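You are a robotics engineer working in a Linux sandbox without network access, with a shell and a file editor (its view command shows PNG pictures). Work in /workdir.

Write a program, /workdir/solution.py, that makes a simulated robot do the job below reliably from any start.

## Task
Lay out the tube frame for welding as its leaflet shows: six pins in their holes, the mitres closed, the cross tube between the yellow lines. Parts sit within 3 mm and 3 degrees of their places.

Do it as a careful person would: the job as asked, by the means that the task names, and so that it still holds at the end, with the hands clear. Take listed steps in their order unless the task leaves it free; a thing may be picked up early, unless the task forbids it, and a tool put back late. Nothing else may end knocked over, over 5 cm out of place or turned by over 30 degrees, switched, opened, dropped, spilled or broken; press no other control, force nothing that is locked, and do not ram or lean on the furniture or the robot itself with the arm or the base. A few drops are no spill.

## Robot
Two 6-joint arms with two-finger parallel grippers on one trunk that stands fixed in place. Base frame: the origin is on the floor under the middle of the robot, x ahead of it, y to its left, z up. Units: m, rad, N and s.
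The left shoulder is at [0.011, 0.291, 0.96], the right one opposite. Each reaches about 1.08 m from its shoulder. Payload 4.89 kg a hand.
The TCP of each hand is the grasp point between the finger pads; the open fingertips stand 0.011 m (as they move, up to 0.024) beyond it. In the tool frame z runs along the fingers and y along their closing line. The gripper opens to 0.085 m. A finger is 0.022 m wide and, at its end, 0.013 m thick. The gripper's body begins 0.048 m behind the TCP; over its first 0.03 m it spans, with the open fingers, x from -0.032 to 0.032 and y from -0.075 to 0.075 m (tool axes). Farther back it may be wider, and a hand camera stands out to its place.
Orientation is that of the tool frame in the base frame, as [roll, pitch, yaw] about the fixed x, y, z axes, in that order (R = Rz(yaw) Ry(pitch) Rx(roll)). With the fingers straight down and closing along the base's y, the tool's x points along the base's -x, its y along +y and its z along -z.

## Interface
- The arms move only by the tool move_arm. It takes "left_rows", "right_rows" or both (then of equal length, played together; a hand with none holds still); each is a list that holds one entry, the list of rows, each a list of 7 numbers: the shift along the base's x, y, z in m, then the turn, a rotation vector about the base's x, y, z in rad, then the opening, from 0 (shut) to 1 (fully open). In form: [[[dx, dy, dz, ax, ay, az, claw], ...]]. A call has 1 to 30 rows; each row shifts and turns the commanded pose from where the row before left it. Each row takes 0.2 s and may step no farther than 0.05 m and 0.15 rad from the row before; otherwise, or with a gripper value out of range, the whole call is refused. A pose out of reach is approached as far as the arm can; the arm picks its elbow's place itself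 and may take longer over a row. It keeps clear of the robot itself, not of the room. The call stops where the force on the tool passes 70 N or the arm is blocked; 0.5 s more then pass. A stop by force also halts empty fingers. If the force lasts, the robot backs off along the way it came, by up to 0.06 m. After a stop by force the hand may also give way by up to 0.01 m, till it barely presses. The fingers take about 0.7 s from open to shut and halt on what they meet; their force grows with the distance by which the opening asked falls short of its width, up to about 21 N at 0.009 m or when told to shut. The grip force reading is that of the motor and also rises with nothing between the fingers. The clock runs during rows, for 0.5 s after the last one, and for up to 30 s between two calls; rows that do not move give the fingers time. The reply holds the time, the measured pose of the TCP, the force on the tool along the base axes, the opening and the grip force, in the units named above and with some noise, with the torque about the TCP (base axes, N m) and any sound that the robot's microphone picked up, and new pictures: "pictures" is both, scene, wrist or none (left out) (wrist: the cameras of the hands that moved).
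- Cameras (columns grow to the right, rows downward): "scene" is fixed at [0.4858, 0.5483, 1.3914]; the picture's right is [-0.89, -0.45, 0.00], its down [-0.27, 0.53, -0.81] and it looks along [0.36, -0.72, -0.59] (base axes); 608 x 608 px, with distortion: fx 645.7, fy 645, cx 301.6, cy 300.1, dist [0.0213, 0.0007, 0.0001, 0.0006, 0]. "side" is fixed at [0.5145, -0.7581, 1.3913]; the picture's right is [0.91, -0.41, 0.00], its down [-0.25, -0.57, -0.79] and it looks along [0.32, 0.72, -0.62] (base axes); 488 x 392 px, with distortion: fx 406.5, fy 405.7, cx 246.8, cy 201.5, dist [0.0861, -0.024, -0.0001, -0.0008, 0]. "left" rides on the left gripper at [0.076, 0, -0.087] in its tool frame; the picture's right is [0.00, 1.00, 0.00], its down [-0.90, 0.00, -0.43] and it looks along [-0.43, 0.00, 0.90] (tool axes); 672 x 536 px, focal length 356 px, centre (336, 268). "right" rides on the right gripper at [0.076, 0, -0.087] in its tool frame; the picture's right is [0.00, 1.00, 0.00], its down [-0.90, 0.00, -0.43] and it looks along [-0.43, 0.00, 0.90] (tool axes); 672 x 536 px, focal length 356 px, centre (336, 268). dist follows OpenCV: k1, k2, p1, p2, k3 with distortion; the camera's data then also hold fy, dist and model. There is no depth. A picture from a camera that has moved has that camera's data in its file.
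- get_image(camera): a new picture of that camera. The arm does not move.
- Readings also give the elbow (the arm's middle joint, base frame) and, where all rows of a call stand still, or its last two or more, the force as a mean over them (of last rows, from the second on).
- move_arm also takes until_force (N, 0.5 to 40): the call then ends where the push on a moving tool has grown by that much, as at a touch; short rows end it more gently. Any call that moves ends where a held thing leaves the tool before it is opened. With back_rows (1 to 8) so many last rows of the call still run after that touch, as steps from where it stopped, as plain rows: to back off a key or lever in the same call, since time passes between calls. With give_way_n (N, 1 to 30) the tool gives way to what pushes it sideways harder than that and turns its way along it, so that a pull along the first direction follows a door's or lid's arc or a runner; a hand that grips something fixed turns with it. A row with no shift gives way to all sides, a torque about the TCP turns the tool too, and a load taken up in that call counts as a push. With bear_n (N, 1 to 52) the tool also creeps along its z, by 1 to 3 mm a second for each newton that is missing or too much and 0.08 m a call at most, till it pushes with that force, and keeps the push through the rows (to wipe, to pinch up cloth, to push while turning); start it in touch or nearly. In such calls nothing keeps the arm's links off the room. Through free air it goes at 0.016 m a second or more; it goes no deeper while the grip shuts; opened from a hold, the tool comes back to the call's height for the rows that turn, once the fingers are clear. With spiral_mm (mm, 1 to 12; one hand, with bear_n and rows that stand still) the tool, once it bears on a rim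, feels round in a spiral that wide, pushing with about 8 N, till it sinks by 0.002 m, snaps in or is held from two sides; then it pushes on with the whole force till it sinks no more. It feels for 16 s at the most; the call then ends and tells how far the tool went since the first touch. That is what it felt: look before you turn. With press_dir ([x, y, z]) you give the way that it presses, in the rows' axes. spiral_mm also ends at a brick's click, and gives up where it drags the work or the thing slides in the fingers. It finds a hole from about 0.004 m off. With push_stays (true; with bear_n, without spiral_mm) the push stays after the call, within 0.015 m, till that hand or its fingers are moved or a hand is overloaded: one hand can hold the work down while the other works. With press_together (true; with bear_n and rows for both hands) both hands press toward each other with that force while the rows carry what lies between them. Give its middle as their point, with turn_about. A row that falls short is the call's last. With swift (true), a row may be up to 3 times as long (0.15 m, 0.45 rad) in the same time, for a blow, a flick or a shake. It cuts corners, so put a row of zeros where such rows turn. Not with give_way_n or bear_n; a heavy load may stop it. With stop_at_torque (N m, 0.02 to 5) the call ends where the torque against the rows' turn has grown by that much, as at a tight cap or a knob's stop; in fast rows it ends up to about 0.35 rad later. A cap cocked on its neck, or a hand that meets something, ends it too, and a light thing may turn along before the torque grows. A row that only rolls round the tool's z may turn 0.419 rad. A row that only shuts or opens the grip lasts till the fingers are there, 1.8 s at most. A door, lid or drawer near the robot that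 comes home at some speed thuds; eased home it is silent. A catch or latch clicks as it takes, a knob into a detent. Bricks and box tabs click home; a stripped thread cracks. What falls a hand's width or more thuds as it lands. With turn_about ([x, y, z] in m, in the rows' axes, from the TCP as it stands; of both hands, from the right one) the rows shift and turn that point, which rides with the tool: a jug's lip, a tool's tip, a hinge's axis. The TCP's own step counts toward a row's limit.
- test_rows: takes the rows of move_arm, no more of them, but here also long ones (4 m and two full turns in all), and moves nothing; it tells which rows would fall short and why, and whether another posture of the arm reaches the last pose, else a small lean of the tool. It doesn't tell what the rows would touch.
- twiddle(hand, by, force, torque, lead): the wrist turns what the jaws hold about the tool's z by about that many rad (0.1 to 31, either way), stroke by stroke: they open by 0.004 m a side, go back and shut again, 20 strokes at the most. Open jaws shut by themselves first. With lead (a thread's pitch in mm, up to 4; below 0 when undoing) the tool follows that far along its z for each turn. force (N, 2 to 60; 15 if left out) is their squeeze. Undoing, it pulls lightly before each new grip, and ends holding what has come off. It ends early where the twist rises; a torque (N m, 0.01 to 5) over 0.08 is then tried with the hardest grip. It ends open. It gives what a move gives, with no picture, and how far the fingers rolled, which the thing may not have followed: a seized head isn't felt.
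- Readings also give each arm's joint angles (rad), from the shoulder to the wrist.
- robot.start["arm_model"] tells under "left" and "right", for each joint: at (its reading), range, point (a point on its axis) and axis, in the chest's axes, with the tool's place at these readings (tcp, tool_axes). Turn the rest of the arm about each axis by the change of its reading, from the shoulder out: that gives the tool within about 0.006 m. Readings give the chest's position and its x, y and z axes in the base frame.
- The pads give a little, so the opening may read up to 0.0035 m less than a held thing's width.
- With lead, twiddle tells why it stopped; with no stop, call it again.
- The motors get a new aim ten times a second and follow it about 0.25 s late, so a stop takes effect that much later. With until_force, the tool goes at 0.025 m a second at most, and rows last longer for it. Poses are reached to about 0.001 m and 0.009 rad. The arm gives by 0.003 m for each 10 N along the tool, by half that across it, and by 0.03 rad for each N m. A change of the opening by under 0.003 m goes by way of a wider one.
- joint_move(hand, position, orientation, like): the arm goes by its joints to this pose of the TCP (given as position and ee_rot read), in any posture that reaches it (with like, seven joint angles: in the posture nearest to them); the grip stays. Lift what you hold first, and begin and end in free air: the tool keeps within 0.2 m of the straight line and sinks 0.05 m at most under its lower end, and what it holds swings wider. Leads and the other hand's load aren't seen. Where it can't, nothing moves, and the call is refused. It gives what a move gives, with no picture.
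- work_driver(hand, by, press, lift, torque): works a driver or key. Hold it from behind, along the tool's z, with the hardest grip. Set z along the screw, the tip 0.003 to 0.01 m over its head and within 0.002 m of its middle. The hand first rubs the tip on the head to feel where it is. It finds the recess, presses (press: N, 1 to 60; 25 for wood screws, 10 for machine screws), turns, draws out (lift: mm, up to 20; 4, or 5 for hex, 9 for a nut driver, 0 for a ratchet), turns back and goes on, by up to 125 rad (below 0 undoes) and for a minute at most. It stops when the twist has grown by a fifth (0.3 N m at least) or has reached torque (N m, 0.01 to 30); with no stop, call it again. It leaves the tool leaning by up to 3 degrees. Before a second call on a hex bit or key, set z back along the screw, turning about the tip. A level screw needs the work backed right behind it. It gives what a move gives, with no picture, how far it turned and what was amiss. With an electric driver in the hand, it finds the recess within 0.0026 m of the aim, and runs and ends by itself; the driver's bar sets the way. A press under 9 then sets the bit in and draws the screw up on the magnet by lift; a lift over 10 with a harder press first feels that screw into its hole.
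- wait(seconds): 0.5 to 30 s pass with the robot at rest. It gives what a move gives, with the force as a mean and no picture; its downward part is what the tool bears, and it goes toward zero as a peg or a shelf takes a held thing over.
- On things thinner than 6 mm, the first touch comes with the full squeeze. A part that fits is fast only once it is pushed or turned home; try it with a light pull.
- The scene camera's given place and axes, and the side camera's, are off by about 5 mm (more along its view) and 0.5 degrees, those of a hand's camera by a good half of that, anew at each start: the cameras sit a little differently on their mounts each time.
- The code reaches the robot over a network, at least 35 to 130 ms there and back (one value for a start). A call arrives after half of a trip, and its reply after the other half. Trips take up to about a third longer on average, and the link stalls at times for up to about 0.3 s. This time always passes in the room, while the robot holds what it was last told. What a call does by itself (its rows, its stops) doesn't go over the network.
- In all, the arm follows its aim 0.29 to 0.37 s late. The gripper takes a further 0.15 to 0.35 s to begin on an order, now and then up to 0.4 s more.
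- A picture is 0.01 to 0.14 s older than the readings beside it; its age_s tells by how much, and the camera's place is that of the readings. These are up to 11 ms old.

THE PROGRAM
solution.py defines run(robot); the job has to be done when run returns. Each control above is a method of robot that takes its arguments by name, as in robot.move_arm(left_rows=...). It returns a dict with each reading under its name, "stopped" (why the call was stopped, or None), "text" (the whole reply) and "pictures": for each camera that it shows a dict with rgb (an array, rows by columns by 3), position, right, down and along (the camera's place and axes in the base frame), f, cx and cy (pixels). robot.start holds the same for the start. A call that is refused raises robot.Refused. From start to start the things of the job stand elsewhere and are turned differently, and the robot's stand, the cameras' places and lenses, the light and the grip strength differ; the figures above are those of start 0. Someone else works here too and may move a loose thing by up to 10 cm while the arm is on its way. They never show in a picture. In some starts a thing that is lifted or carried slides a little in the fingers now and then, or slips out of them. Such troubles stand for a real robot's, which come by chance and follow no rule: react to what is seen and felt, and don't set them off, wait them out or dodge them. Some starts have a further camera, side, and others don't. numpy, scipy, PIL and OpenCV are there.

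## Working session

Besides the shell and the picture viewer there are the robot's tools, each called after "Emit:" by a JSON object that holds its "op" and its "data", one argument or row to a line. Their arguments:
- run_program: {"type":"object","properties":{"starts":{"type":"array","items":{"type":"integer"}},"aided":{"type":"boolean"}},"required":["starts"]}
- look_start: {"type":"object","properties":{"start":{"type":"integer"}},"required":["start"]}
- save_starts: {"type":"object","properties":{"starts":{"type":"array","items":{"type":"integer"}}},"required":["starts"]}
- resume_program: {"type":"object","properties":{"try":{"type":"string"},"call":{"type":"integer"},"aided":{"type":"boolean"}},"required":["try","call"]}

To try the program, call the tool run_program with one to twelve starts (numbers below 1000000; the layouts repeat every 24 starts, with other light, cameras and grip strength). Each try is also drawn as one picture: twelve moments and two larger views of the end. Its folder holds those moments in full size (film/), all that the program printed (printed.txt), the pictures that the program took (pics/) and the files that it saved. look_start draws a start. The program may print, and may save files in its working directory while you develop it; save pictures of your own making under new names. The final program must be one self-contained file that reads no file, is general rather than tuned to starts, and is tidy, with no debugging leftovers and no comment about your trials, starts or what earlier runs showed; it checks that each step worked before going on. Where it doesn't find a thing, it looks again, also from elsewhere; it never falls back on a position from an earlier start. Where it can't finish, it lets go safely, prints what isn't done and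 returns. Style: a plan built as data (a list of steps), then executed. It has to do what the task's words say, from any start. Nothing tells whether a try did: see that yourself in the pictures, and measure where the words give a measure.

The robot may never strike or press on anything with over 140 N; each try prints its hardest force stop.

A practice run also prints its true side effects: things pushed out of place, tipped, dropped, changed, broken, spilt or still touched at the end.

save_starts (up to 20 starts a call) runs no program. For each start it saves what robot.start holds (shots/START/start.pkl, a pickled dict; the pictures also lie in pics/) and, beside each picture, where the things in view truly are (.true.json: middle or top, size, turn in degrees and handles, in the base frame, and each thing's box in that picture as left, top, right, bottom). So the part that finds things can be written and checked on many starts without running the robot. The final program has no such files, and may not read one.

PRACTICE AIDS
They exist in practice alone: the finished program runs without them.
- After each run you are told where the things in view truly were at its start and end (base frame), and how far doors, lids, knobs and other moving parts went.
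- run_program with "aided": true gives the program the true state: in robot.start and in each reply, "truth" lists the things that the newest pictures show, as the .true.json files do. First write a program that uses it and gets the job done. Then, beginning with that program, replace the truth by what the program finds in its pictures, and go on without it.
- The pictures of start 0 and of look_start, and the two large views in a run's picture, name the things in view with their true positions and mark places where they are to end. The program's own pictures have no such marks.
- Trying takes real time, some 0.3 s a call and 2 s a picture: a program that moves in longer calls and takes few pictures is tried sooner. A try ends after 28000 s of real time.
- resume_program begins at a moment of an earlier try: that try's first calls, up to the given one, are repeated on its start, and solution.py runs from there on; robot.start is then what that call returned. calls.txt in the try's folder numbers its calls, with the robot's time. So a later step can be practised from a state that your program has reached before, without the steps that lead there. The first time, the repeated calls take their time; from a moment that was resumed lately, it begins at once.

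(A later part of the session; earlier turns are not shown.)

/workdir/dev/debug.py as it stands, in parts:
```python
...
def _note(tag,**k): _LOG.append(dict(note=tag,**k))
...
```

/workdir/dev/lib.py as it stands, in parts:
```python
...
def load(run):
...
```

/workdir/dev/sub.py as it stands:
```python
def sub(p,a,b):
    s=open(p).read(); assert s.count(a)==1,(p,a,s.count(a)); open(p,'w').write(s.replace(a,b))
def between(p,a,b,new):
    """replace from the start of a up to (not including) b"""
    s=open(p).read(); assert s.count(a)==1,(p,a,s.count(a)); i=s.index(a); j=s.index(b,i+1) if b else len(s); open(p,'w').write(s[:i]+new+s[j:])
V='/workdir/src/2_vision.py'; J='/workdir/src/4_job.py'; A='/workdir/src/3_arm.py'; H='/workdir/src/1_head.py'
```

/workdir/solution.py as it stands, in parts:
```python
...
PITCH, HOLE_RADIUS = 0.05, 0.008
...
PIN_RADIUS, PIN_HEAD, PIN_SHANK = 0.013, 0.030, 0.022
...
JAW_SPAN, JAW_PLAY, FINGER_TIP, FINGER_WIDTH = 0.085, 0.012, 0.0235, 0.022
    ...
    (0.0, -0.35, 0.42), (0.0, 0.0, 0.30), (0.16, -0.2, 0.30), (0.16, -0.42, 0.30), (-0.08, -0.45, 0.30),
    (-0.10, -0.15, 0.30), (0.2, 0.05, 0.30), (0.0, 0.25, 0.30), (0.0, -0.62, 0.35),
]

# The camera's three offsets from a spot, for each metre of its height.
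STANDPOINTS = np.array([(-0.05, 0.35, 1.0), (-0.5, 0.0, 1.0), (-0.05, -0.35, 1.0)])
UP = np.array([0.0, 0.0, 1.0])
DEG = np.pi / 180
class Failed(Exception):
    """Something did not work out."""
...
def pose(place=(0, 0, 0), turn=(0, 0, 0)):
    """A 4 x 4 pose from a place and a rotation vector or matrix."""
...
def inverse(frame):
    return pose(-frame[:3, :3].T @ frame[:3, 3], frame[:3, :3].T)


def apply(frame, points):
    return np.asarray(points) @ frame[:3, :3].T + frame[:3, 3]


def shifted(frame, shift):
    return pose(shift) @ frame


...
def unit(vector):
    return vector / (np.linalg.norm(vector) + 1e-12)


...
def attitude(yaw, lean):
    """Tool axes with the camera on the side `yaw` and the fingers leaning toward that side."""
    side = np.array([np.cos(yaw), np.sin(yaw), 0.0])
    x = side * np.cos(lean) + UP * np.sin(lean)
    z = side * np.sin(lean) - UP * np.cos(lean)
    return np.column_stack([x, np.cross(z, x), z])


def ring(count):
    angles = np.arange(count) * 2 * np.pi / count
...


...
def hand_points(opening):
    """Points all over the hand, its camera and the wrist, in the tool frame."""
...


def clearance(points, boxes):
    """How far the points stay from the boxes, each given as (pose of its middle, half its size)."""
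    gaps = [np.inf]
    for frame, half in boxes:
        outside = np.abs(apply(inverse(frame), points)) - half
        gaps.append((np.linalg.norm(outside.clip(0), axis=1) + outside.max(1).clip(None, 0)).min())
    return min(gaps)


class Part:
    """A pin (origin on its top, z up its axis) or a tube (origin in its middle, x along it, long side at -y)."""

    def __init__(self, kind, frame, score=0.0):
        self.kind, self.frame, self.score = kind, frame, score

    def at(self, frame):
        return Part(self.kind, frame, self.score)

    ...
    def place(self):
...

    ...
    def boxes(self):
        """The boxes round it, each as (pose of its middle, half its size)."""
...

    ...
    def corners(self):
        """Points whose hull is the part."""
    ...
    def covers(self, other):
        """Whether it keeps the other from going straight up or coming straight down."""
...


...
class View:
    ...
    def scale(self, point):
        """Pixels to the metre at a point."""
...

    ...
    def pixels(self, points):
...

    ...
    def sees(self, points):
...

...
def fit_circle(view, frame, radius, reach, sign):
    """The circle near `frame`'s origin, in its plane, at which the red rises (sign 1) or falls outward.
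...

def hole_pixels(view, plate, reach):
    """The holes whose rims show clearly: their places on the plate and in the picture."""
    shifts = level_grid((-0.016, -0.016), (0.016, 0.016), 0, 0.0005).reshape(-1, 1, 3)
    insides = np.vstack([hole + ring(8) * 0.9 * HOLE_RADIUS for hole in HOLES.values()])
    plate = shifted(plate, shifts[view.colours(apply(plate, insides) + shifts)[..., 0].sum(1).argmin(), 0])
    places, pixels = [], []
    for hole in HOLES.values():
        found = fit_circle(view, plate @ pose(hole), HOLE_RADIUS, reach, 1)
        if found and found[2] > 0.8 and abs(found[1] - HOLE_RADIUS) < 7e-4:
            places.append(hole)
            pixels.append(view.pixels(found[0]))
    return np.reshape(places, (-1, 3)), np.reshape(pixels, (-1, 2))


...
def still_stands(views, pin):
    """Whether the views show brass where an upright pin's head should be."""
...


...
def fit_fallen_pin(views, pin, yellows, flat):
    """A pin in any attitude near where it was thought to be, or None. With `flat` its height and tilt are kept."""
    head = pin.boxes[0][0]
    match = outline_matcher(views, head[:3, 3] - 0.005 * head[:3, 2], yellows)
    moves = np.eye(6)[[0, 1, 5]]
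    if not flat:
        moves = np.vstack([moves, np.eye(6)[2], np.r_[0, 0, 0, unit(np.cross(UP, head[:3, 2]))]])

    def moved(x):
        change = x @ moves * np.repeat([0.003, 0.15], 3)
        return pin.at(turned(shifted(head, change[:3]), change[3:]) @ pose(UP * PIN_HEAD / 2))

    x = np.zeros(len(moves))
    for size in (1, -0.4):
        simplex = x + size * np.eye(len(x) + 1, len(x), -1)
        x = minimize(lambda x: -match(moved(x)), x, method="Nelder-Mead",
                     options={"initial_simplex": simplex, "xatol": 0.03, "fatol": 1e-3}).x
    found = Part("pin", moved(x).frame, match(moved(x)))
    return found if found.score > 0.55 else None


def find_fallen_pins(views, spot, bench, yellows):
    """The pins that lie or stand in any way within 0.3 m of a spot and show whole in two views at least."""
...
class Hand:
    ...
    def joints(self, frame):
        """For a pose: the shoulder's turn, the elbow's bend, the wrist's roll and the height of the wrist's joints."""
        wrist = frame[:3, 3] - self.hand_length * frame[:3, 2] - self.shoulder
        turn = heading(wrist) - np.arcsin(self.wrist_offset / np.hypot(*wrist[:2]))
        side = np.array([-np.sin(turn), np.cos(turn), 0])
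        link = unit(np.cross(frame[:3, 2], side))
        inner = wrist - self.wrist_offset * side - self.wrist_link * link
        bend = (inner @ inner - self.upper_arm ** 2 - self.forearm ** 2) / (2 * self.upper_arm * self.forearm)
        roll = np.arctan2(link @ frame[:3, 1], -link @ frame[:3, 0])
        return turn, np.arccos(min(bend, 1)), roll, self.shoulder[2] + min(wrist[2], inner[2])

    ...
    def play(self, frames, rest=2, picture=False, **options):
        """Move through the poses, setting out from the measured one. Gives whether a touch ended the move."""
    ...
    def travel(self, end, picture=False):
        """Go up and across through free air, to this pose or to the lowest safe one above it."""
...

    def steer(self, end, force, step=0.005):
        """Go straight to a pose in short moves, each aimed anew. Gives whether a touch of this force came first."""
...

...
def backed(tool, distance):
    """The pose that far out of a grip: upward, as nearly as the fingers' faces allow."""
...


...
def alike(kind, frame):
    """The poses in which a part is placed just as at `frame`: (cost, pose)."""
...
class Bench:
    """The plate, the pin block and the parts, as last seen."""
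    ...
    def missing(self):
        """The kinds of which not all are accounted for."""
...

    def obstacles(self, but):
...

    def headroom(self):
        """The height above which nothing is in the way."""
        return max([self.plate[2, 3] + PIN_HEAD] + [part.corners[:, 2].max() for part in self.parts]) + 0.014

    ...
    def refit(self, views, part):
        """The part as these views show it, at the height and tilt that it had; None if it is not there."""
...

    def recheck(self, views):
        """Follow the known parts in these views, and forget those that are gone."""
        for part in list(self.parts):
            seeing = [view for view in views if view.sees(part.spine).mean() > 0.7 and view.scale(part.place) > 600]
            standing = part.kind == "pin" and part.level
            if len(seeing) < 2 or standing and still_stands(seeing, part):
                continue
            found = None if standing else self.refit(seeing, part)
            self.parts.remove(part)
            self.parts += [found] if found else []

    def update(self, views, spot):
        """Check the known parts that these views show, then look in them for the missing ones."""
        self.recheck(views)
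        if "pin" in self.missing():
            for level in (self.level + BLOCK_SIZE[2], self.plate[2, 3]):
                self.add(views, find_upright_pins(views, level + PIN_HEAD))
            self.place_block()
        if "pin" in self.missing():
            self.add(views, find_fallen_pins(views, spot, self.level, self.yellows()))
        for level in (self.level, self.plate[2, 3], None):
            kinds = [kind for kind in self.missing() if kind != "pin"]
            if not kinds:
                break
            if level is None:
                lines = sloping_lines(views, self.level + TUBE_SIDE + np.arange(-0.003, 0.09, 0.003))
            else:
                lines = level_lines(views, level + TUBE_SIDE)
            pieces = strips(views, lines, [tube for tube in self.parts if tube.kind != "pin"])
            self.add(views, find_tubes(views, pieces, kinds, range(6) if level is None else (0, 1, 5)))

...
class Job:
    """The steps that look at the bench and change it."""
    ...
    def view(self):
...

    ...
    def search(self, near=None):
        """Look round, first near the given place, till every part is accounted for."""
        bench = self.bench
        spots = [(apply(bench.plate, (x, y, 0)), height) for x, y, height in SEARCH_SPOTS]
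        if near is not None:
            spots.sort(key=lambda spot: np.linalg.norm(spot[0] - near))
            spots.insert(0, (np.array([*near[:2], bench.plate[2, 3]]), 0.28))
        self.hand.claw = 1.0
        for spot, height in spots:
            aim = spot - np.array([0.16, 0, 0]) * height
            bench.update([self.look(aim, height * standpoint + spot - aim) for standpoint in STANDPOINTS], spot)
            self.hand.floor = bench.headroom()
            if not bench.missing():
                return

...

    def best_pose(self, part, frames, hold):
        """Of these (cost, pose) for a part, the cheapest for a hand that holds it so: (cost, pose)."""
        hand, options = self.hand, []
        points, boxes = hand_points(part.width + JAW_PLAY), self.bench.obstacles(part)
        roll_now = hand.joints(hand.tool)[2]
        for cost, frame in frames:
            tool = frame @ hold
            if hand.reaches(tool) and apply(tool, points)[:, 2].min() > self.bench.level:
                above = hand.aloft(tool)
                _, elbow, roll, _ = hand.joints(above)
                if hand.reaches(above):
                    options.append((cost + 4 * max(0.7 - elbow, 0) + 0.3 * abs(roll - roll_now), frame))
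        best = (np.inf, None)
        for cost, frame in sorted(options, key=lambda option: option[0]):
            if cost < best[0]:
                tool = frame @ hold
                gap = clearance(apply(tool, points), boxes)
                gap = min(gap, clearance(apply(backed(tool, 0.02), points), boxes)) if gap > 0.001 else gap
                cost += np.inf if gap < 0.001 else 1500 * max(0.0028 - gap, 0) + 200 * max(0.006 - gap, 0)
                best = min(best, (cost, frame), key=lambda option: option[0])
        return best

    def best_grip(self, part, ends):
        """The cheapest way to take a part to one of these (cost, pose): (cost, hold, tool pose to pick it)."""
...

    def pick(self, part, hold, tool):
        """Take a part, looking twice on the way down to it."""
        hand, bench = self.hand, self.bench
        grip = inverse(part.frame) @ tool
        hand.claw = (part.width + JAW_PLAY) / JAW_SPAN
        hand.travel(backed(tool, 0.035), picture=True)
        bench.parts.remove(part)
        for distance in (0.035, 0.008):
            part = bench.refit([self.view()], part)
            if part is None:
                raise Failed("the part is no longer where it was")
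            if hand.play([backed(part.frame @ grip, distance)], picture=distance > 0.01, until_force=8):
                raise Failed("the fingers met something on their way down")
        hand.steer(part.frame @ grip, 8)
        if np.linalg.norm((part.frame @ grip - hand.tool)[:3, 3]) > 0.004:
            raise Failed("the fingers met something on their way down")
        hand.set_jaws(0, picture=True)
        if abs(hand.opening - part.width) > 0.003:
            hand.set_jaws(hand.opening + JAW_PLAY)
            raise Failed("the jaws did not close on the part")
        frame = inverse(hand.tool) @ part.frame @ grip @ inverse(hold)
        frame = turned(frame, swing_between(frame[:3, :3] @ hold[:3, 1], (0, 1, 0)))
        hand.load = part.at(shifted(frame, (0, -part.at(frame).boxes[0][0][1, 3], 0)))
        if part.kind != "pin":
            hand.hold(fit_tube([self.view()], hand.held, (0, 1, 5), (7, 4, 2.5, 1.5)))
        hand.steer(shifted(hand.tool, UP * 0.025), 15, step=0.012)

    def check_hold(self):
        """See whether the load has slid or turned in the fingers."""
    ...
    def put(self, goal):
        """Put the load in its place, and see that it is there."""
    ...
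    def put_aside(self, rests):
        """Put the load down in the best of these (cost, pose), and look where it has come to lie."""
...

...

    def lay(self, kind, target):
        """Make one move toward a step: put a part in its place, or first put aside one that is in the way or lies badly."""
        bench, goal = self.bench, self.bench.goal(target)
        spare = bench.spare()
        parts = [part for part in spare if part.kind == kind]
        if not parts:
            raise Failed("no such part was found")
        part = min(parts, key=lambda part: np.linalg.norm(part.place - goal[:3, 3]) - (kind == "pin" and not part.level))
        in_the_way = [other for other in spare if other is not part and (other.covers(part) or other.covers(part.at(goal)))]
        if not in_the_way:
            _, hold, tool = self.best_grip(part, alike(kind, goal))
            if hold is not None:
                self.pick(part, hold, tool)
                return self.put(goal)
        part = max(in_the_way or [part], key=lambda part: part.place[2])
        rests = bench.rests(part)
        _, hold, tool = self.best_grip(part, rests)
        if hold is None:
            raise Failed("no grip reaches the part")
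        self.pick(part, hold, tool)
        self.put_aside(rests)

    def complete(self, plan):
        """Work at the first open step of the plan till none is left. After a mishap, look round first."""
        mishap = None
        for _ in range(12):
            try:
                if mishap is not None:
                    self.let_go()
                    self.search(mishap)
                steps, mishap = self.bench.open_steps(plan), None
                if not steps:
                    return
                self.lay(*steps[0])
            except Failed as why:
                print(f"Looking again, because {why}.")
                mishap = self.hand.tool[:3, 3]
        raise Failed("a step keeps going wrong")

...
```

View /workdir/dev/a.png

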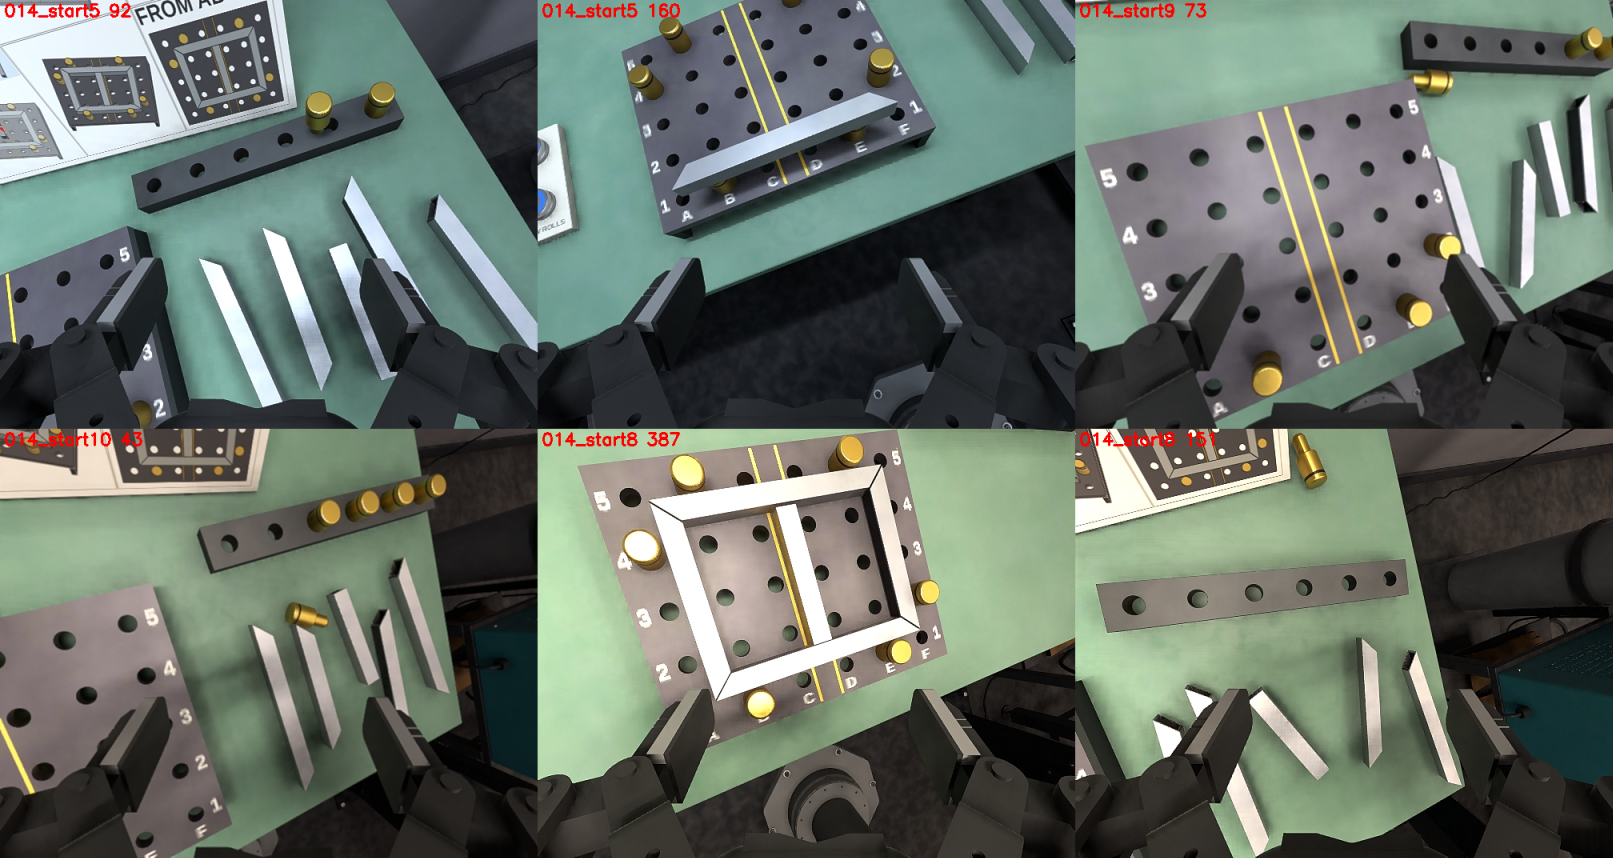

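```bash
cd /workdir/dev; python3 - <<'E'
from sub import *
between(H,'def clearance(','class Part','''def clearance(points, boxes):
    """How far each point stays from the boxes, which are given as (pose of the middle, half the size)."""
    gaps = np.full(len(points), np.inf)
    for frame, half in boxes:
        outside = np.abs(apply(inverse(frame), points)) - half
        gaps = np.minimum(gaps, np.linalg.norm(outside.clip(0), axis=1) + outside.max(1).clip(None, 0))
    return gaps


''')
sub(A,'np.arcsin(self.wrist_offset / np.hypot(*wrist[:2]))','np.arcsin(self.wrist_offset / max(np.hypot(*wrist[:2]), 0.2))')
sub(V,'found.score > 0.55 else None\n\n\ndef find_fallen','found.score > 0.68 else None\n\n\ndef find_fallen')
sub(V,'''def hole_pixels(view, plate, reach):''','''def open_hole(view, frame, reach):
    """The middle of the plate's hole near `frame`, or None if its rim does not show clearly."""
    found = fit_circle(view, frame, HOLE_RADIUS, reach, 1)
    return found[0] if found and found[2] > 0.8 and abs(found[1] - HOLE_RADIUS) < 7e-4 else None


def hole_pixels(view, plate, reach):''')
sub(V,'''        found = fit_circle(view, plate @ pose(hole), HOLE_RADIUS, reach, 1)
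        if found and found[2] > 0.8 and abs(found[1] - HOLE_RADIUS) < 7e-4:
            places.append(hole)
            pixels.append(view.pixels(found[0]))
''','''        middle = open_hole(view, plate @ pose(hole), reach)
        if middle is not None:
            places.append(hole)
            pixels.append(view.pixels(middle))
''')
between(J,'    def recheck(self, views):','    def update(self','''    def follow(self, views, part):
        """The part as these views show it, or None if it is gone. A pin is in its hole till that is seen empty."""
        views = [view for view in views if view.sees(part.spine).mean() > 0.7 and view.scale(part.place) > 600]
        if len(views) < 2:
            return part
        if part.kind != "pin" or not part.level:
            return self.refit(views, part)
        if still_stands(views, part):
            return part
        hole = shifted(part.frame, -UP * PIN_HEAD)
        hidden = part not in self.spare() and all(open_hole(view, hole, 0.002) is None for view in views)
        return part if hidden else None

''')
sub(J,'        self.recheck(views)\n','        self.parts = list(filter(None, [self.follow(views, part) for part in self.parts]))\n')
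sub(J,'''    def headroom(self):''','''    def way_out(self, part):
        """The level direction in which a part soonest has room round it."""
        bottom = part.corners[:, 2].min()
        walls = [(frame, half) for frame, half in self.obstacles(part) if frame[2, 3] + half[2] > bottom + 0.006]
        home = apply(self.plate, (0, 0 if bottom > self.plate[2, 3] - 0.006 else -0.25, 0))

        def room(way):
            gaps = np.array([clearance(part.spine + step * way, walls) for step in (0.01, 0.02)]).clip(None, 0.04)
            return gaps.mean() + min(gaps.min(), part.width / 2) + 0.002 * way @ unit(home - part.place)

        return max(ring(24), key=room)

    def headroom(self):''')
sub(J,'''            spots.sort(key=lambda spot: np.linalg.norm(spot[0] - near))
            spots.insert(0, (np.array([*near[:2], bench.plate[2, 3]]), 0.28))
''','''            near = apply(bench.plate, apply(inverse(bench.plate), near).clip(*WORK_AREA))
            spots = [(near, 0.28)] + sorted(spots, key=lambda spot: np.linalg.norm(spot[0] - near))
''')
sub(H,'''# The camera's three offsets''','''WORK_AREA = ((-0.08, -0.5, 0.0), (0.2, 0.15, 0.0))

# The camera's three offsets''')
sub(H,'''(-0.10, -0.15, 0.30), (0.2, 0.05, 0.30), (0.0, 0.25, 0.30), (0.0, -0.62, 0.35),
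]

WORK''','''(-0.10, -0.15, 0.30), (0.2, 0.05, 0.30), (0.0, 0.25, 0.30), (0.0, -0.62, 0.35),
]
WORK''')
sub(J,'''    def best_pose(self, part, frames, hold):''','''    def best_pose(self, part, frames, hold, shut=False):''')
sub(J,'hand_points(part.width + JAW_PLAY), self','hand_points(0 if shut else part.width + JAW_PLAY), self')
sub(J,'''                gap = clearance(apply(tool, points), boxes)
                gap = min(gap, clearance(apply(backed(tool, 0.02), points), boxes)) if gap > 0.001 else gap
''','''                gap = clearance(apply(tool, points), boxes).min()
                if gap > 0.001:
                    gap = min(gap, clearance(apply(backed(tool, 0.02), points), boxes).min())
''')
between(J,'    def lay(self, kind, target):','    def complete(','''    def drag(self, part):
        """Press on a part with the shut fingers and draw it a little way toward more room. A pin rolls half as far."""
        hand, way = self.hand, self.bench.way_out(part)
        top = part.boxes[0][0][:3, 3] + UP * part.width / 2
        frames = [(abs(lean) / 8 + 500 * lead, pose(top + lead * way, attitude(yaw * DEG, lean * DEG)))
                  for yaw in range(0, 360, 10) for lean in (0, 12, -12, 24, 36, 48) for lead in (0, 0.003, 0.006)]
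        tips = pose(-UP * FINGER_TIP)
        _, frame = self.best_pose(part, frames, tips, shut=True)
        if frame is None:
            raise Failed("the fingers cannot get at the part")
        hand.claw = 0.0
        hand.travel(frame @ tips)
        hand.play([shifted(frame @ tips, UP * 0.015)], until_force=4)
        hand.steer(shifted(frame @ tips, -UP * 0.006), 3, step=0.01)
        steps = np.linspace(0.1, 1, 10) * (0.022 if part.kind == "pin" else 0.03)
        hand.play([shifted(hand.tool, step * way) for step in steps], bear_n=6, press_dir=(-UP).tolist())
        hand.play([shifted(hand.tool, UP * 0.03)])
        self.search(part.place)

    def lay(self, kind, target):
        """Make one move toward a step: put a part in its place, or else move one that is in the way or lies badly."""
        bench, goal = self.bench, self.bench.goal(target)
        spare, awkward = bench.spare(), []
        for part in sorted(spare, key=lambda part: np.linalg.norm(part.place - goal[:3, 3])):
            if part.kind == kind:
                in_the_way = [other for other in spare
                              if other is not part and (other.covers(part) or other.covers(part.at(goal)))]
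                if not in_the_way and self.pick(part, alike(kind, goal)):
                    return self.put(goal)
                awkward.append(max(in_the_way or [part], key=lambda other: other.place[2]))
        if not awkward:
            raise Failed(f"no {kind} part was found")
        rests = bench.rests(awkward[0])
        if self.pick(awkward[0], rests):
            return self.put_aside(rests)
        return self.drag(awkward[0])

''')
sub(J,'''    def pick(self, part, hold, tool):
        """Take a part, looking twice on the way down to it."""
        hand, bench = self.hand, self.bench
''','''    def pick(self, part, ends):
        """Take a part so that it can go to one of these (cost, pose). Gives whether there was a grip for that."""
        hand, bench = self.hand, self.bench
        _, hold, tool = self.best_grip(part, ends)
        if hold is None:
            return False
''')
sub(J,'''        hand.steer(shifted(hand.tool, UP * 0.025), 15, step=0.012)
''','''        hand.steer(shifted(hand.tool, UP * 0.025), 15, step=0.012)
        return True
''')
E
cat > build.sh <<'E'
#!/bin/bash
# build.sh [final | "{'pin':0.5}" [RUN CALL]]   (RUN CALL: restore the job's state for resume_program)
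cd /workdir; cat src/*.py > solution.py
if [ "$1" != final ]; then sed "s/^_DROP = {}   #DROP/_DROP = ${1:-{\}}/" dev/debug.py >> solution.py; fi
if [ -n "$2" ]; then (cd dev; python3 state.py $2 $3) >> solution.py; fi
python3 -m py_compile solution.py && wc -l solution.py; grep '^_DROP' solution.py; python3 -m pyflakes solution.py 2>/dev/null | head
E
cat > state.py <<'E'
from lib import *
import base64
def state(run,upto):
    st,L=load(run); n=0; S=None
    for e in L:
        n=e.get('n',n)
        if n>upto: break
        if e.get('loose') is not None: S=e
    return st,S
def jobof(run,upto):
    st,S=state(run,upto)
    class R: start=dict(st)
    j=Job(R); j.fix=S['fix']; j.bench=Bench(S['plate']); j.bench.block=S['block']; j.bench.parts=[Part(p['kind'],p['frame'],p['score']) for p in S['loose']]; j.hand.floor=j.bench.headroom()
    return j
if __name__=='__main__':
    st,S=state(sys.argv[1],int(sys.argv[2]))
    d=dict(start={k:v for k,v in st.items() if k in('arm_model','chest position')},fix=S['fix'].tolist(),plate=S['plate'].tolist(),block=None if S['block'] is None else S['block'].tolist(),parts=[(p['kind'],p['frame'].tolist()) for p in S['loose']])
    import json
    print("import json as _json\n_ST=_json.loads(%r)"%json.dumps(d,default=lambda a:np.asarray(a).tolist()))
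    print('''def _lp(self):
    self.fix=np.array(_ST['fix']); self.bench=Bench(np.array(_ST['plate'])); self.bench.block=_ST['block'] and np.array(_ST['block'])
    self.bench.parts=[Part(k,np.array(f)) for k,f in _ST['parts']]; self.hand.floor=self.bench.headroom()
    _note('locate_plate',args=[],out=None,plate=self.bench.plate,fix=self.fix)
    s=self.search
    def first(near=None):
        self.search=s
        if self.bench.missing(): s(self.hand.tool[:3,3])
    self.search=first
Job.locate_plate=_lp
_run2=run
def run(robot):
    robot.start=dict(robot.start,**_ST['start']); _run2(robot)''')
E
cd ..; dev/build.sh "{}" 014_start9 75
```

```text
1469 solution.py
_DROP = {}
```

Emit:
{"op": "resume_program", "data": {
  "try": "014_start9",
  "call": 75,
  "aided": true
}}

```text
start 9: the program ran to its end; ended at 947 s after 293 calls; force stops 0; side effects: none; picture: runs/015_start9/film.png
truly, at the start (base frame, m): locating pin middle [0.96, -0.117, 0.77], turned -102.0 degrees; locating pin middle [0.949, -0.17, 0.77], turned -102.0 degrees; locating pin middle [0.938, -0.223, 0.77], turned -102.0 degrees; locating pin middle [0.927, -0.275, 0.77], turned -102.0 degrees; locating pin middle [0.917, -0.328, 0.77], turned -102.0 degrees; locating pin middle [0.906, -0.381, 0.77], turned -102.0 degrees; long mitred tube middle [0.72, -0.101, 0.75], turned -178.0 degrees; short mitred tube middle [0.711, -0.194, 0.75], turned 160.0 degrees; short mitred tube middle [0.774, -0.325, 0.75], turned -12.0 degrees; long mitred tube middle [0.735, -0.399, 0.75], turned -10.0 degrees; cross tube middle [0.768, -0.26, 0.75], turned -2.0 degrees
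truly, at the end (base frame, m): locating pin middle [0.686, 0.16, 0.786], turned -82.0 degrees; locating pin middle [0.686, 0.01, 0.786], turned -82.0 degrees; locating pin middle [0.736, -0.04, 0.786], turned -82.0 degrees; locating pin middle [0.886, 0.01, 0.786], turned -118.0 degrees; locating pin middle [0.836, 0.21, 0.786], turned -12.0 degrees; locating pin middle [0.886, 0.16, 0.786], turned -72.0 degrees; long mitred tube middle [0.863, 0.085, 0.792], turned 90.0 degrees; short mitred tube middle [0.786, 0.185, 0.792], turned 180.0 degrees; short mitred tube middle [0.786, -0.015, 0.792], turned 0.0 degrees; long mitred tube middle [0.709, 0.084, 0.792], turned -90.0 degrees; cross tube middle [0.785, 0.085, 0.792], turned -180.0 degrees; black pin block middle [0.933, -0.249, 0.753], turned -102.0 degrees; new roll middle [0.766, 0.405, 0.758], turned -90.0 degrees; roll board middle [0.801, 0.405, 0.75], turned -90.0 degrees; leaflet middle [1.148, 0.02, 0.873], turned -92.0 degrees; new roll middle [0.846, 0.405, 0.758], turned -90.0 degrees
The frame is laid out.
```

```bash
cd /workdir; python3 dev/log.py 015_start9 33 75 | cut -c1-200 | grep -v "look/travel\|pick/steer"; python3 dev/log.py 015_start9 notes | cut -c1-200 | head -20
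```

```text
33 270s drag/travel [911.4 -120.5 877.8] y170 l12 F[-0.3 -0.3 -0.2] o0.0
34 274s lay/drag [911.4 -119.9 803.4] y170 l12 F[0.2 0.1 -0.5] o0.0
35 276s drag/steer [911.3 -120.1 793.7] y170 l12 F[0.3 -0.1 -0.1] o0.0
36 277s drag/steer [911.7 -118.3 782.7] y170 l12 F[0.1 0.2 -0.1] o0.0
37 280s lay/drag [892.0 -123.9 765.6] y170 l12 F[3.8 1.1 6.6] o0.0
38 282s lay/drag [889.2 -126.1 792.3] y170 l12 F[-0.2 0.1 0.1] o0.0
41   # update 4s n=11 gone: pin[912.3 -134.7 753.1]h-104.8/t90.0(0.00) new: pin[989.1 -68.0 753.1]h159.0/t90.0(0.92)
41   # drag  -> None 
41   # lay pin E5 -> None 
41   # pick  -> None 
41   # pick  -> None 
42 296s drag/travel [987.0 -73.0 876.5] y180 l36 F[1.1 0.3 0.7] o0.0
43 300s lay/drag [991.5 -75.2 799.0] y180 l36 F[0.1 0.1 -0.2] o0.0
44 301s drag/steer [991.3 -74.1 791.3] y180 l36 F[0.1 -0.3 1.6] o0.0 STOP touch
45 304s lay/drag [985.8 -53.7 791.8] y180 l36 F[0.9 -0.4 6.0] o0.0
46 306s lay/drag [984.4 -53.1 817.1] y180 l36 F[-0.2 -0.2 -0.3] o0.0
49   # update 10s n=10 gone: cross[769.1 -259.7 750.1]h-1.4/t0.0(0.85) pin[989.1 -68.0 753.1]h159.0/t90.0(0.92) new: pin[989.3 -55.4 753.1]h160.2/t90.0(0.93)
52   # update 14s n=10 gone:  new: 
55   # update 20s n=10 gone:  new: 
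58   # update 2s n=11 gone:  new: cross[768.3 -259.5 750.1]h-1.8/t0.0(0.79)
58   # drag  -> None 
58   # lay pin E5 -> None 
58   # pick  -> None 
58   # pick  -> None 
59 381s drag/travel [989.8 -61.3 876.2] y180 l36 F[1.0 -0.1 0.5] o0.0
60 385s lay/drag [992.0 -58.9 799.6] y180 l36 F[-0.2 -0.1 -0.3] o0.0
61 387s drag/steer [991.4 -59.0 791.1] y180 l36 F[-0.1 0.6 1.2] o0.0 STOP touch
62 390s lay/drag [970.5 -53.1 783.8] y180 l36 F[-0.2 -0.1 0.1] o0.0
63 391s lay/drag [969.8 -52.9 814.5] y180 l36 F[-0.4 0.1 0.1] o0.0
66   # update 0s n=11 gone: pin[990.0 -55.4 753.1]h159.9/t90.0(0.94) new: pin[985.9 -54.3 753.1]h159.7/t90.0(0.93)
66   # drag  -> None 
66   # lay pin E5 -> None 
66   # pick  -> None 
66   # pick  -> None 
67 402s drag/travel [985.5 -59.8 876.1] y180 l36 F[0.1 0.1 0.2] o0.0
68 406s lay/drag [986.2 -59.6 800.6] y180 l36 F[0.3 0.1 0.2] o0.0
69 408s drag/steer [986.7 -59.4 791.2] y180 l36 F[0.2 -0.4 1.7] o0.0 STOP touch
70 411s lay/drag [965.8 -53.2 783.5] y180 l36 F[-0.1 0.2 0.0] o0.0
71 412s lay/drag [966.8 -53.6 813.3] y180 l36 F[-0.1 0.1 0.2] o0.0
74   # update 0s n=11 gone: pin[985.9 -54.3 753.1]h159.7/t90.0(0.93) new: pin[980.8 -53.0 753.1]h160.1/t90.0(0.93)
74   # drag  -> None 
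74   # lay pin E5 -> None 
74   # pick  -> None 
74   # pick  -> None 
75 423s drag/travel [981.8 -58.7 876.8] y180 l36 F[0.3 0.3 0.1] o0.0
0   # locate_plate  -> None [785.9 85.0 782.1]h0.05
16   # lay pin A4 -> None 
32   # lay pin B5 -> None 
41   # update 4s n=11 gone: pin[912.3 -134.7 753.1]h-104.8/t90.0(0.00) new: pin[989.1 -68.0 753.1]h159.0/t90.0(0.92)
41   # drag  -> None 
41   # lay pin E5 -> None 
49   # update 10s n=10 gone: cross[769.1 -259.7 750.1]h-1.4/t0.0(0.85) pin[989.1 -68.0 753.1]h159.0/t90.0(0.92) new: pin[989.3 -55.4 753.1]h160.2/t90.0(0.93)
52   # update 14s n=10 gone:  new: 
55   # update 20s n=10 gone:  new: 
58   # update 2s n=11 gone:  new: cross[768.3 -259.5 750.1]h-1.8/t0.0(0.79)
58   # drag  -> None 
58   # lay pin E5 -> None 
66   # update 0s n=11 gone: pin[990.0 -55.4 753.1]h159.9/t90.0(0.94) new: pin[985.9 -54.3 753.1]h159.7/t90.0(0.93)
66   # drag  -> None 
66   # lay pin E5 -> None 
74   # update 0s n=11 gone: pin[985.9 -54.3 753.1]h159.7/t90.0(0.93) new: pin[980.8 -53.0 753.1]h160.1/t90.0(0.93)
74   # drag  -> None 
74   # lay pin E5 -> None 
83   # update 12s n=10 gone: pin[980.8 -53.0 753.1]h160.1/t90.0(0.93) cross[768.3 -259.5 750.1]h-1.8/t0.0(0.79) new: pin[977.3 -51.5 753.1]h161.4/t90.0(0.93)
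86   # update 13s n=10 gone:  new: 
```

```bash
cd /workdir; ls; ls src dev; wc -l src/*; cat dev/build.sh; cat src/1_head*
```

```text
__pycache__
dev
pics
runs
shots
solution.py
src
start0
dev:
a.png
b.png
build.sh
cal.py
cal007.pkl
cal008.pkl
debug.py
expbase.py
kin.py
lib.py
log.py
m0.png
m1.png
m2.png
mont.py
moves.py
old
show.py
slides.py
state.py
sub.py
t1.py
t10.py
t11.py
t12.py
t13.py
t14.py
t15.py
t16.py
t2.py
t3.py
t4.py
t5.py
t6.py
t7.py
t8.py
t9.py
t_cal.py
t_cal2.py
t_lie.py
t_lie2.py
t_lie3.py
t_mask.py
t_room.py
t_truth.py
v1.py
v2.py

src:
1_head.py
2_vision.py
3_arm.py
4_job.py
  249 src/1_head.py
  450 src/2_vision.py
  136 src/3_arm.py
  560 src/4_job.py
 1395 total
#!/bin/bash
# build.sh [final | "{'pin':0.5}" [RUN CALL]]   (RUN CALL: restore the job's state for resume_program)
cd /workdir; cat src/*.py > solution.py
if [ "$1" != final ]; then sed "s/^_DROP = {}   #DROP/_DROP = ${1:-{\}}/" dev/debug.py >> solution.py; fi
if [ -n "$2" ]; then (cd dev; python3 state.py $2 $3) >> solution.py; fi
python3 -m py_compile solution.py && wc -l solution.py; grep '^_DROP' solution.py; python3 -m pyflakes solution.py 2>/dev/null | head
"""Lay out the tube frame on the fixture plate with the right hand and its camera."""
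import contextlib
import functools
import itertools

import cv2
import numpy as np
from scipy import ndimage
from scipy.optimize import least_squares, minimize
from scipy.spatial.transform import Rotation

# The leaflet's steps, in its order: (kind of part, where it goes).
PLAN = [
    ("pin", "B1"), ("pin", "E1"), ("pin", "F2"), ("pin", "A4"), ("pin", "B5"), ("pin", "E5"),
    ("long", "row 5"), ("long", "row 1"), ("short", "column A"), ("short", "column F"),
    ("cross", "yellow lines"),
]

# Middle (x, y) and turn of each tube on the plate, whose x runs from row 1 to 5 and whose y from column F to A.
SLOTS = {
    "row 5": (0.0766, 0.0, 90), "row 1": (-0.0766, 0.0, -90),
    "column A": (0.0, 0.1000, 180), "column F": (0.0, -0.1000, 0),
    "yellow lines": (0.0, 0.0, 0),
}

# Sizes of the fixture and the parts.
PITCH, HOLE_RADIUS = 0.05, 0.008
PLATE_SIZE = np.array([0.26, 0.31, 0.042])
BLOCK_SIZE = np.array([0.32, 0.044, 0.026])
PIN_RADIUS, PIN_HEAD, PIN_SHANK = 0.013, 0.030, 0.022
TUBE_SIDE, TUBE_BEVEL = 0.020, 0.0003
TUBE_LENGTH = {"long": 0.221, "short": 0.171, "cross": 0.131}
YELLOW_LINES = [((-0.13, y - 0.003, 0), (0.13, y + 0.003, 0)) for y in (-0.0125, 0.0125)]
HOLES = {column + str(row + 1): np.array([(row - 2) * PITCH, (2.5 - i) * PITCH, 0.0])
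         for i, column in enumerate("ABCDEF") for row in range(5)}

# The hand, in the tool frame: its camera, a line of sight above the fingers, and boxes round what is behind them.
JAW_SPAN, JAW_PLAY, FINGER_TIP, FINGER_WIDTH = 0.085, 0.012, 0.0235, 0.022
CAMERA = np.array([[0, -0.9024, -0.4309, 0.076], [1, 0, 0, 0], [0, -0.4309, 0.9024, -0.087], [0, 0, 0, 1]])
SIGHT = np.array([-0.36, 0.0, 0.93])
HAND_BOXES = [
    ((-0.038, -0.038, -0.170), (0.038, 0.038, -0.090)),
    ((-0.057, -0.018, -0.125), (-0.030, 0.018, -0.083)),
    ((0.060, -0.013, -0.118), (0.098, 0.013, -0.083)),
]

# Places of the hand from which to look for the plate.
LOOKOUTS = [(0.72, 0.03, 1.0), (0.68, -0.2, 1.05), (0.6, 0.15, 1.05), (0.55, 0.0, 1.1)]

# Views of the plate's holes: the point looked at, the camera's offset from it, and the hand's yaw.
CALIBRATION_VIEWS = [
    ((0.0, 0.0, 0), (-0.10, 0.0, 0.20), 180), ((0.0, -0.04, 0), (0.0, -0.015, 0.21), 90),
    ((0.0, 0.03, 0), (0.0, 0.12, 0.20), 90), ((-0.02, -0.03, 0), (0.0, -0.06, 0.21), 270),
    ((0.03, 0.06, 0), (-0.025, 0.0, 0.21), 355), ((0.0, 0.0, 0), (-0.02, 0.0, 0.32), 355),
    ((-0.06, -0.11, 0), (-0.015, 0.0, 0.21), 355),
]

# Where to search for parts: (x, y) from the plate's middle, and the camera's height.
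SEARCH_SPOTS = [
    (0.0, -0.35, 0.42), (0.0, 0.0, 0.30), (0.16, -0.2, 0.30), (0.16, -0.42, 0.30), (-0.08, -0.45, 0.30),
    (-0.10, -0.15, 0.30), (0.2, 0.05, 0.30), (0.0, 0.25, 0.30), (0.0, -0.62, 0.35),
]
WORK_AREA = ((-0.08, -0.5, 0.0), (0.2, 0.15, 0.0))

# The camera's three offsets from a spot, for each metre of its height.
STANDPOINTS = np.array([(-0.05, 0.35, 1.0), (-0.5, 0.0, 1.0), (-0.05, -0.35, 1.0)])

UP = np.array([0.0, 0.0, 1.0])
DEG = np.pi / 180


class Failed(Exception):
    """Something did not work out."""


# ---------------------------------------------------------------- geometry

def pose(place=(0, 0, 0), turn=(0, 0, 0)):
    """A 4 x 4 pose from a place and a rotation vector or matrix."""
    turn = np.asarray(turn, float)
    out = np.eye(4)
    out[:3, :3] = turn if turn.ndim == 2 else cv2.Rodrigues(turn)[0]
    out[:3, 3] = place
    return out


def inverse(frame):
    return pose(-frame[:3, :3].T @ frame[:3, 3], frame[:3, :3].T)


def apply(frame, points):
    return np.asarray(points) @ frame[:3, :3].T + frame[:3, 3]


def shifted(frame, shift):
    return pose(shift) @ frame


def turned(frame, turn):
    """A pose turned about its own origin by a rotation vector in base axes."""
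    return pose(frame[:3, 3], turn) @ pose(turn=frame[:3, :3])


def unit(vector):
    return vector / (np.linalg.norm(vector) + 1e-12)


def turn_between(start, end):
    """The rotation vector, in base axes, that takes one pose's axes to another's."""
    return Rotation.from_matrix(end[:3, :3] @ start[:3, :3].T).as_rotvec()


def swing_between(start, end):
    """The shortest rotation vector that takes one direction to another."""
    axis = np.cross(start, end)
    return unit(axis) * np.arctan2(np.linalg.norm(axis), np.dot(start, end))


def partway(start, end, share):
    """The pose this share of the way from one to another."""
    return turned(shifted(start, (end - start)[:3, 3] * share), turn_between(start, end) * share)


def heading(vector):
    return np.arctan2(vector[1], vector[0])


def attitude(yaw, lean):
    """Tool axes with the camera on the side `yaw` and the fingers leaning toward that side."""
    side = np.array([np.cos(yaw), np.sin(yaw), 0.0])
    x = side * np.cos(lean) + UP * np.sin(lean)
    z = side * np.sin(lean) - UP * np.cos(lean)
    return np.column_stack([x, np.cross(z, x), z])


def ring(count):
    angles = np.arange(count) * 2 * np.pi / count
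    return np.column_stack([np.cos(angles), np.sin(angles), np.zeros(count)])


def level_grid(low, high, level, step):
    xs, ys = np.arange(low[0], high[0], step), np.arange(low[1], high[1], step)
    return np.stack(np.broadcast_arrays(xs[:, None], ys[None, :], level), -1)


def gripper_boxes(opening):
    """The gripper as boxes (low corner, high corner) in the tool frame."""
    half = opening / 2
    tip = 0.024 - 0.013 * (opening / JAW_SPAN) ** 2.5
    one_side = [
        ((-0.011, half, tip - 0.041), (0.011, half + 0.013, tip)),
        ((-0.014, half + 0.002, tip - 0.058), (0.014, half + 0.033, tip - 0.041)),
        ((-0.020, min(half, 0.010) + 0.3 * max(half - 0.010, 0), -0.070), (0.020, half + 0.016, tip - 0.036)),
        ((-0.015, 0.045, -0.095), (0.015, 0.075, tip - 0.059)),
    ]
    other_side = [((lo[0], -hi[1], lo[2]), (hi[0], -lo[1], hi[2])) for lo, hi in one_side]
    palm = ((-0.018, -0.030, -0.090), (0.018, 0.030, -0.048))
    return np.array(one_side + other_side + [palm])


def box_points(box, counts=(2, 2, 2)):
    axes = [np.linspace(lo, hi, n) for lo, hi, n in zip(box[0], box[1], counts)]
    return np.stack(np.meshgrid(*axes), -1).reshape(-1, 3)


@functools.lru_cache(maxsize=None)
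def hand_points(opening):
    """Points all over the hand, its camera and the wrist, in the tool frame."""
    boxes = np.vstack([gripper_boxes(opening), HAND_BOXES])
    return np.vstack([box_points(box, np.clip(np.ceil((box[1] - box[0]) / 0.008), 3, 8).astype(int)) for box in boxes])


def clearance(points, boxes):
    """How far each point stays from the boxes, which are given as (pose of the middle, half the size)."""
    gaps = np.full(len(points), np.inf)
    for frame, half in boxes:
        outside = np.abs(apply(inverse(frame), points)) - half
        gaps = np.minimum(gaps, np.linalg.norm(outside.clip(0), axis=1) + outside.max(1).clip(None, 0))
    return gaps


class Part:
    """A pin (origin on its top, z up its axis) or a tube (origin in its middle, x along it, long side at -y)."""

    def __init__(self, kind, frame, score=0.0):
        self.kind, self.frame, self.score = kind, frame, score

    def at(self, frame):
        return Part(self.kind, frame, self.score)

    @property
    def place(self):
        return self.frame[:3, 3]

    @property
    def width(self):
        return 2 * PIN_RADIUS if self.kind == "pin" else TUBE_SIDE

    @property
    def level(self):
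        """Whether its z points straight up."""
        return self.frame[2, 2] > 0.99999

    @property
    def roll(self):
        """The quarter turns about a tube's length that bring its z to the face that lies uppermost."""
        return 0 if self.kind == "pin" else round(np.arctan2(-self.frame[2, 1], self.frame[2, 2]) / (90 * DEG))

    @property
    def boxes(self):
        """The boxes round it, each as (pose of its middle, half its size)."""
        if self.kind != "pin":
            return [(self.frame, np.array([TUBE_LENGTH[self.kind], TUBE_SIDE, TUBE_SIDE]) / 2)]
        return [(self.frame @ pose(-UP * (top + length / 2)), np.array([radius, radius, length / 2]))
                for top, length, radius in ((0, PIN_HEAD, PIN_RADIUS), (PIN_HEAD, PIN_SHANK, HOLE_RADIUS))]

    @property
    def corners(self):
        """Points whose hull is the part."""
        if self.kind == "pin":
            rims = ((PIN_RADIUS, 0.001), (PIN_RADIUS, PIN_HEAD), (HOLE_RADIUS, PIN_HEAD + PIN_SHANK - 0.001))
            return apply(self.frame, np.vstack([ring(16) * radius - UP * depth for radius, depth in rims]))
        points = box_points(np.outer([-1, 1], self.boxes[0][1]))
        if self.kind != "cross":
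            points[:, 0] -= np.sign(points[:, 0]) * (points[:, 1] + TUBE_SIDE / 2)
        return apply(self.frame, points)

    @property
    def spine(self):
        """Points along its middle line, short of the ends."""
        if self.kind == "pin":
            return apply(self.frame, -np.outer(np.linspace(0.006, PIN_HEAD + PIN_SHANK - 0.008, 9), UP))
        half = TUBE_LENGTH[self.kind] / 2 - (0.012 if self.kind == "cross" else 0.024)
        return apply(self.frame, np.outer(np.linspace(-half, half, 41), [1, 0, 0]))

    def overlaps(self, other):
        """Whether the two would take up the same room."""
        return np.linalg.norm(self.spine[:, None] - other.spine, axis=-1).min() < 0.015

    def covers(self, other):
        """Whether it keeps the other from going straight up or coming straight down."""
        apart = self.spine[:, None] - other.spine
        return ((np.linalg.norm(apart[..., :2], axis=-1) < 0.017) & (apart[..., 2] > -0.008)).any()


def rolled(quarters):
    """Quarter turns about x."""
    return pose(turn=(quarters * 90 * DEG, 0, 0))
```

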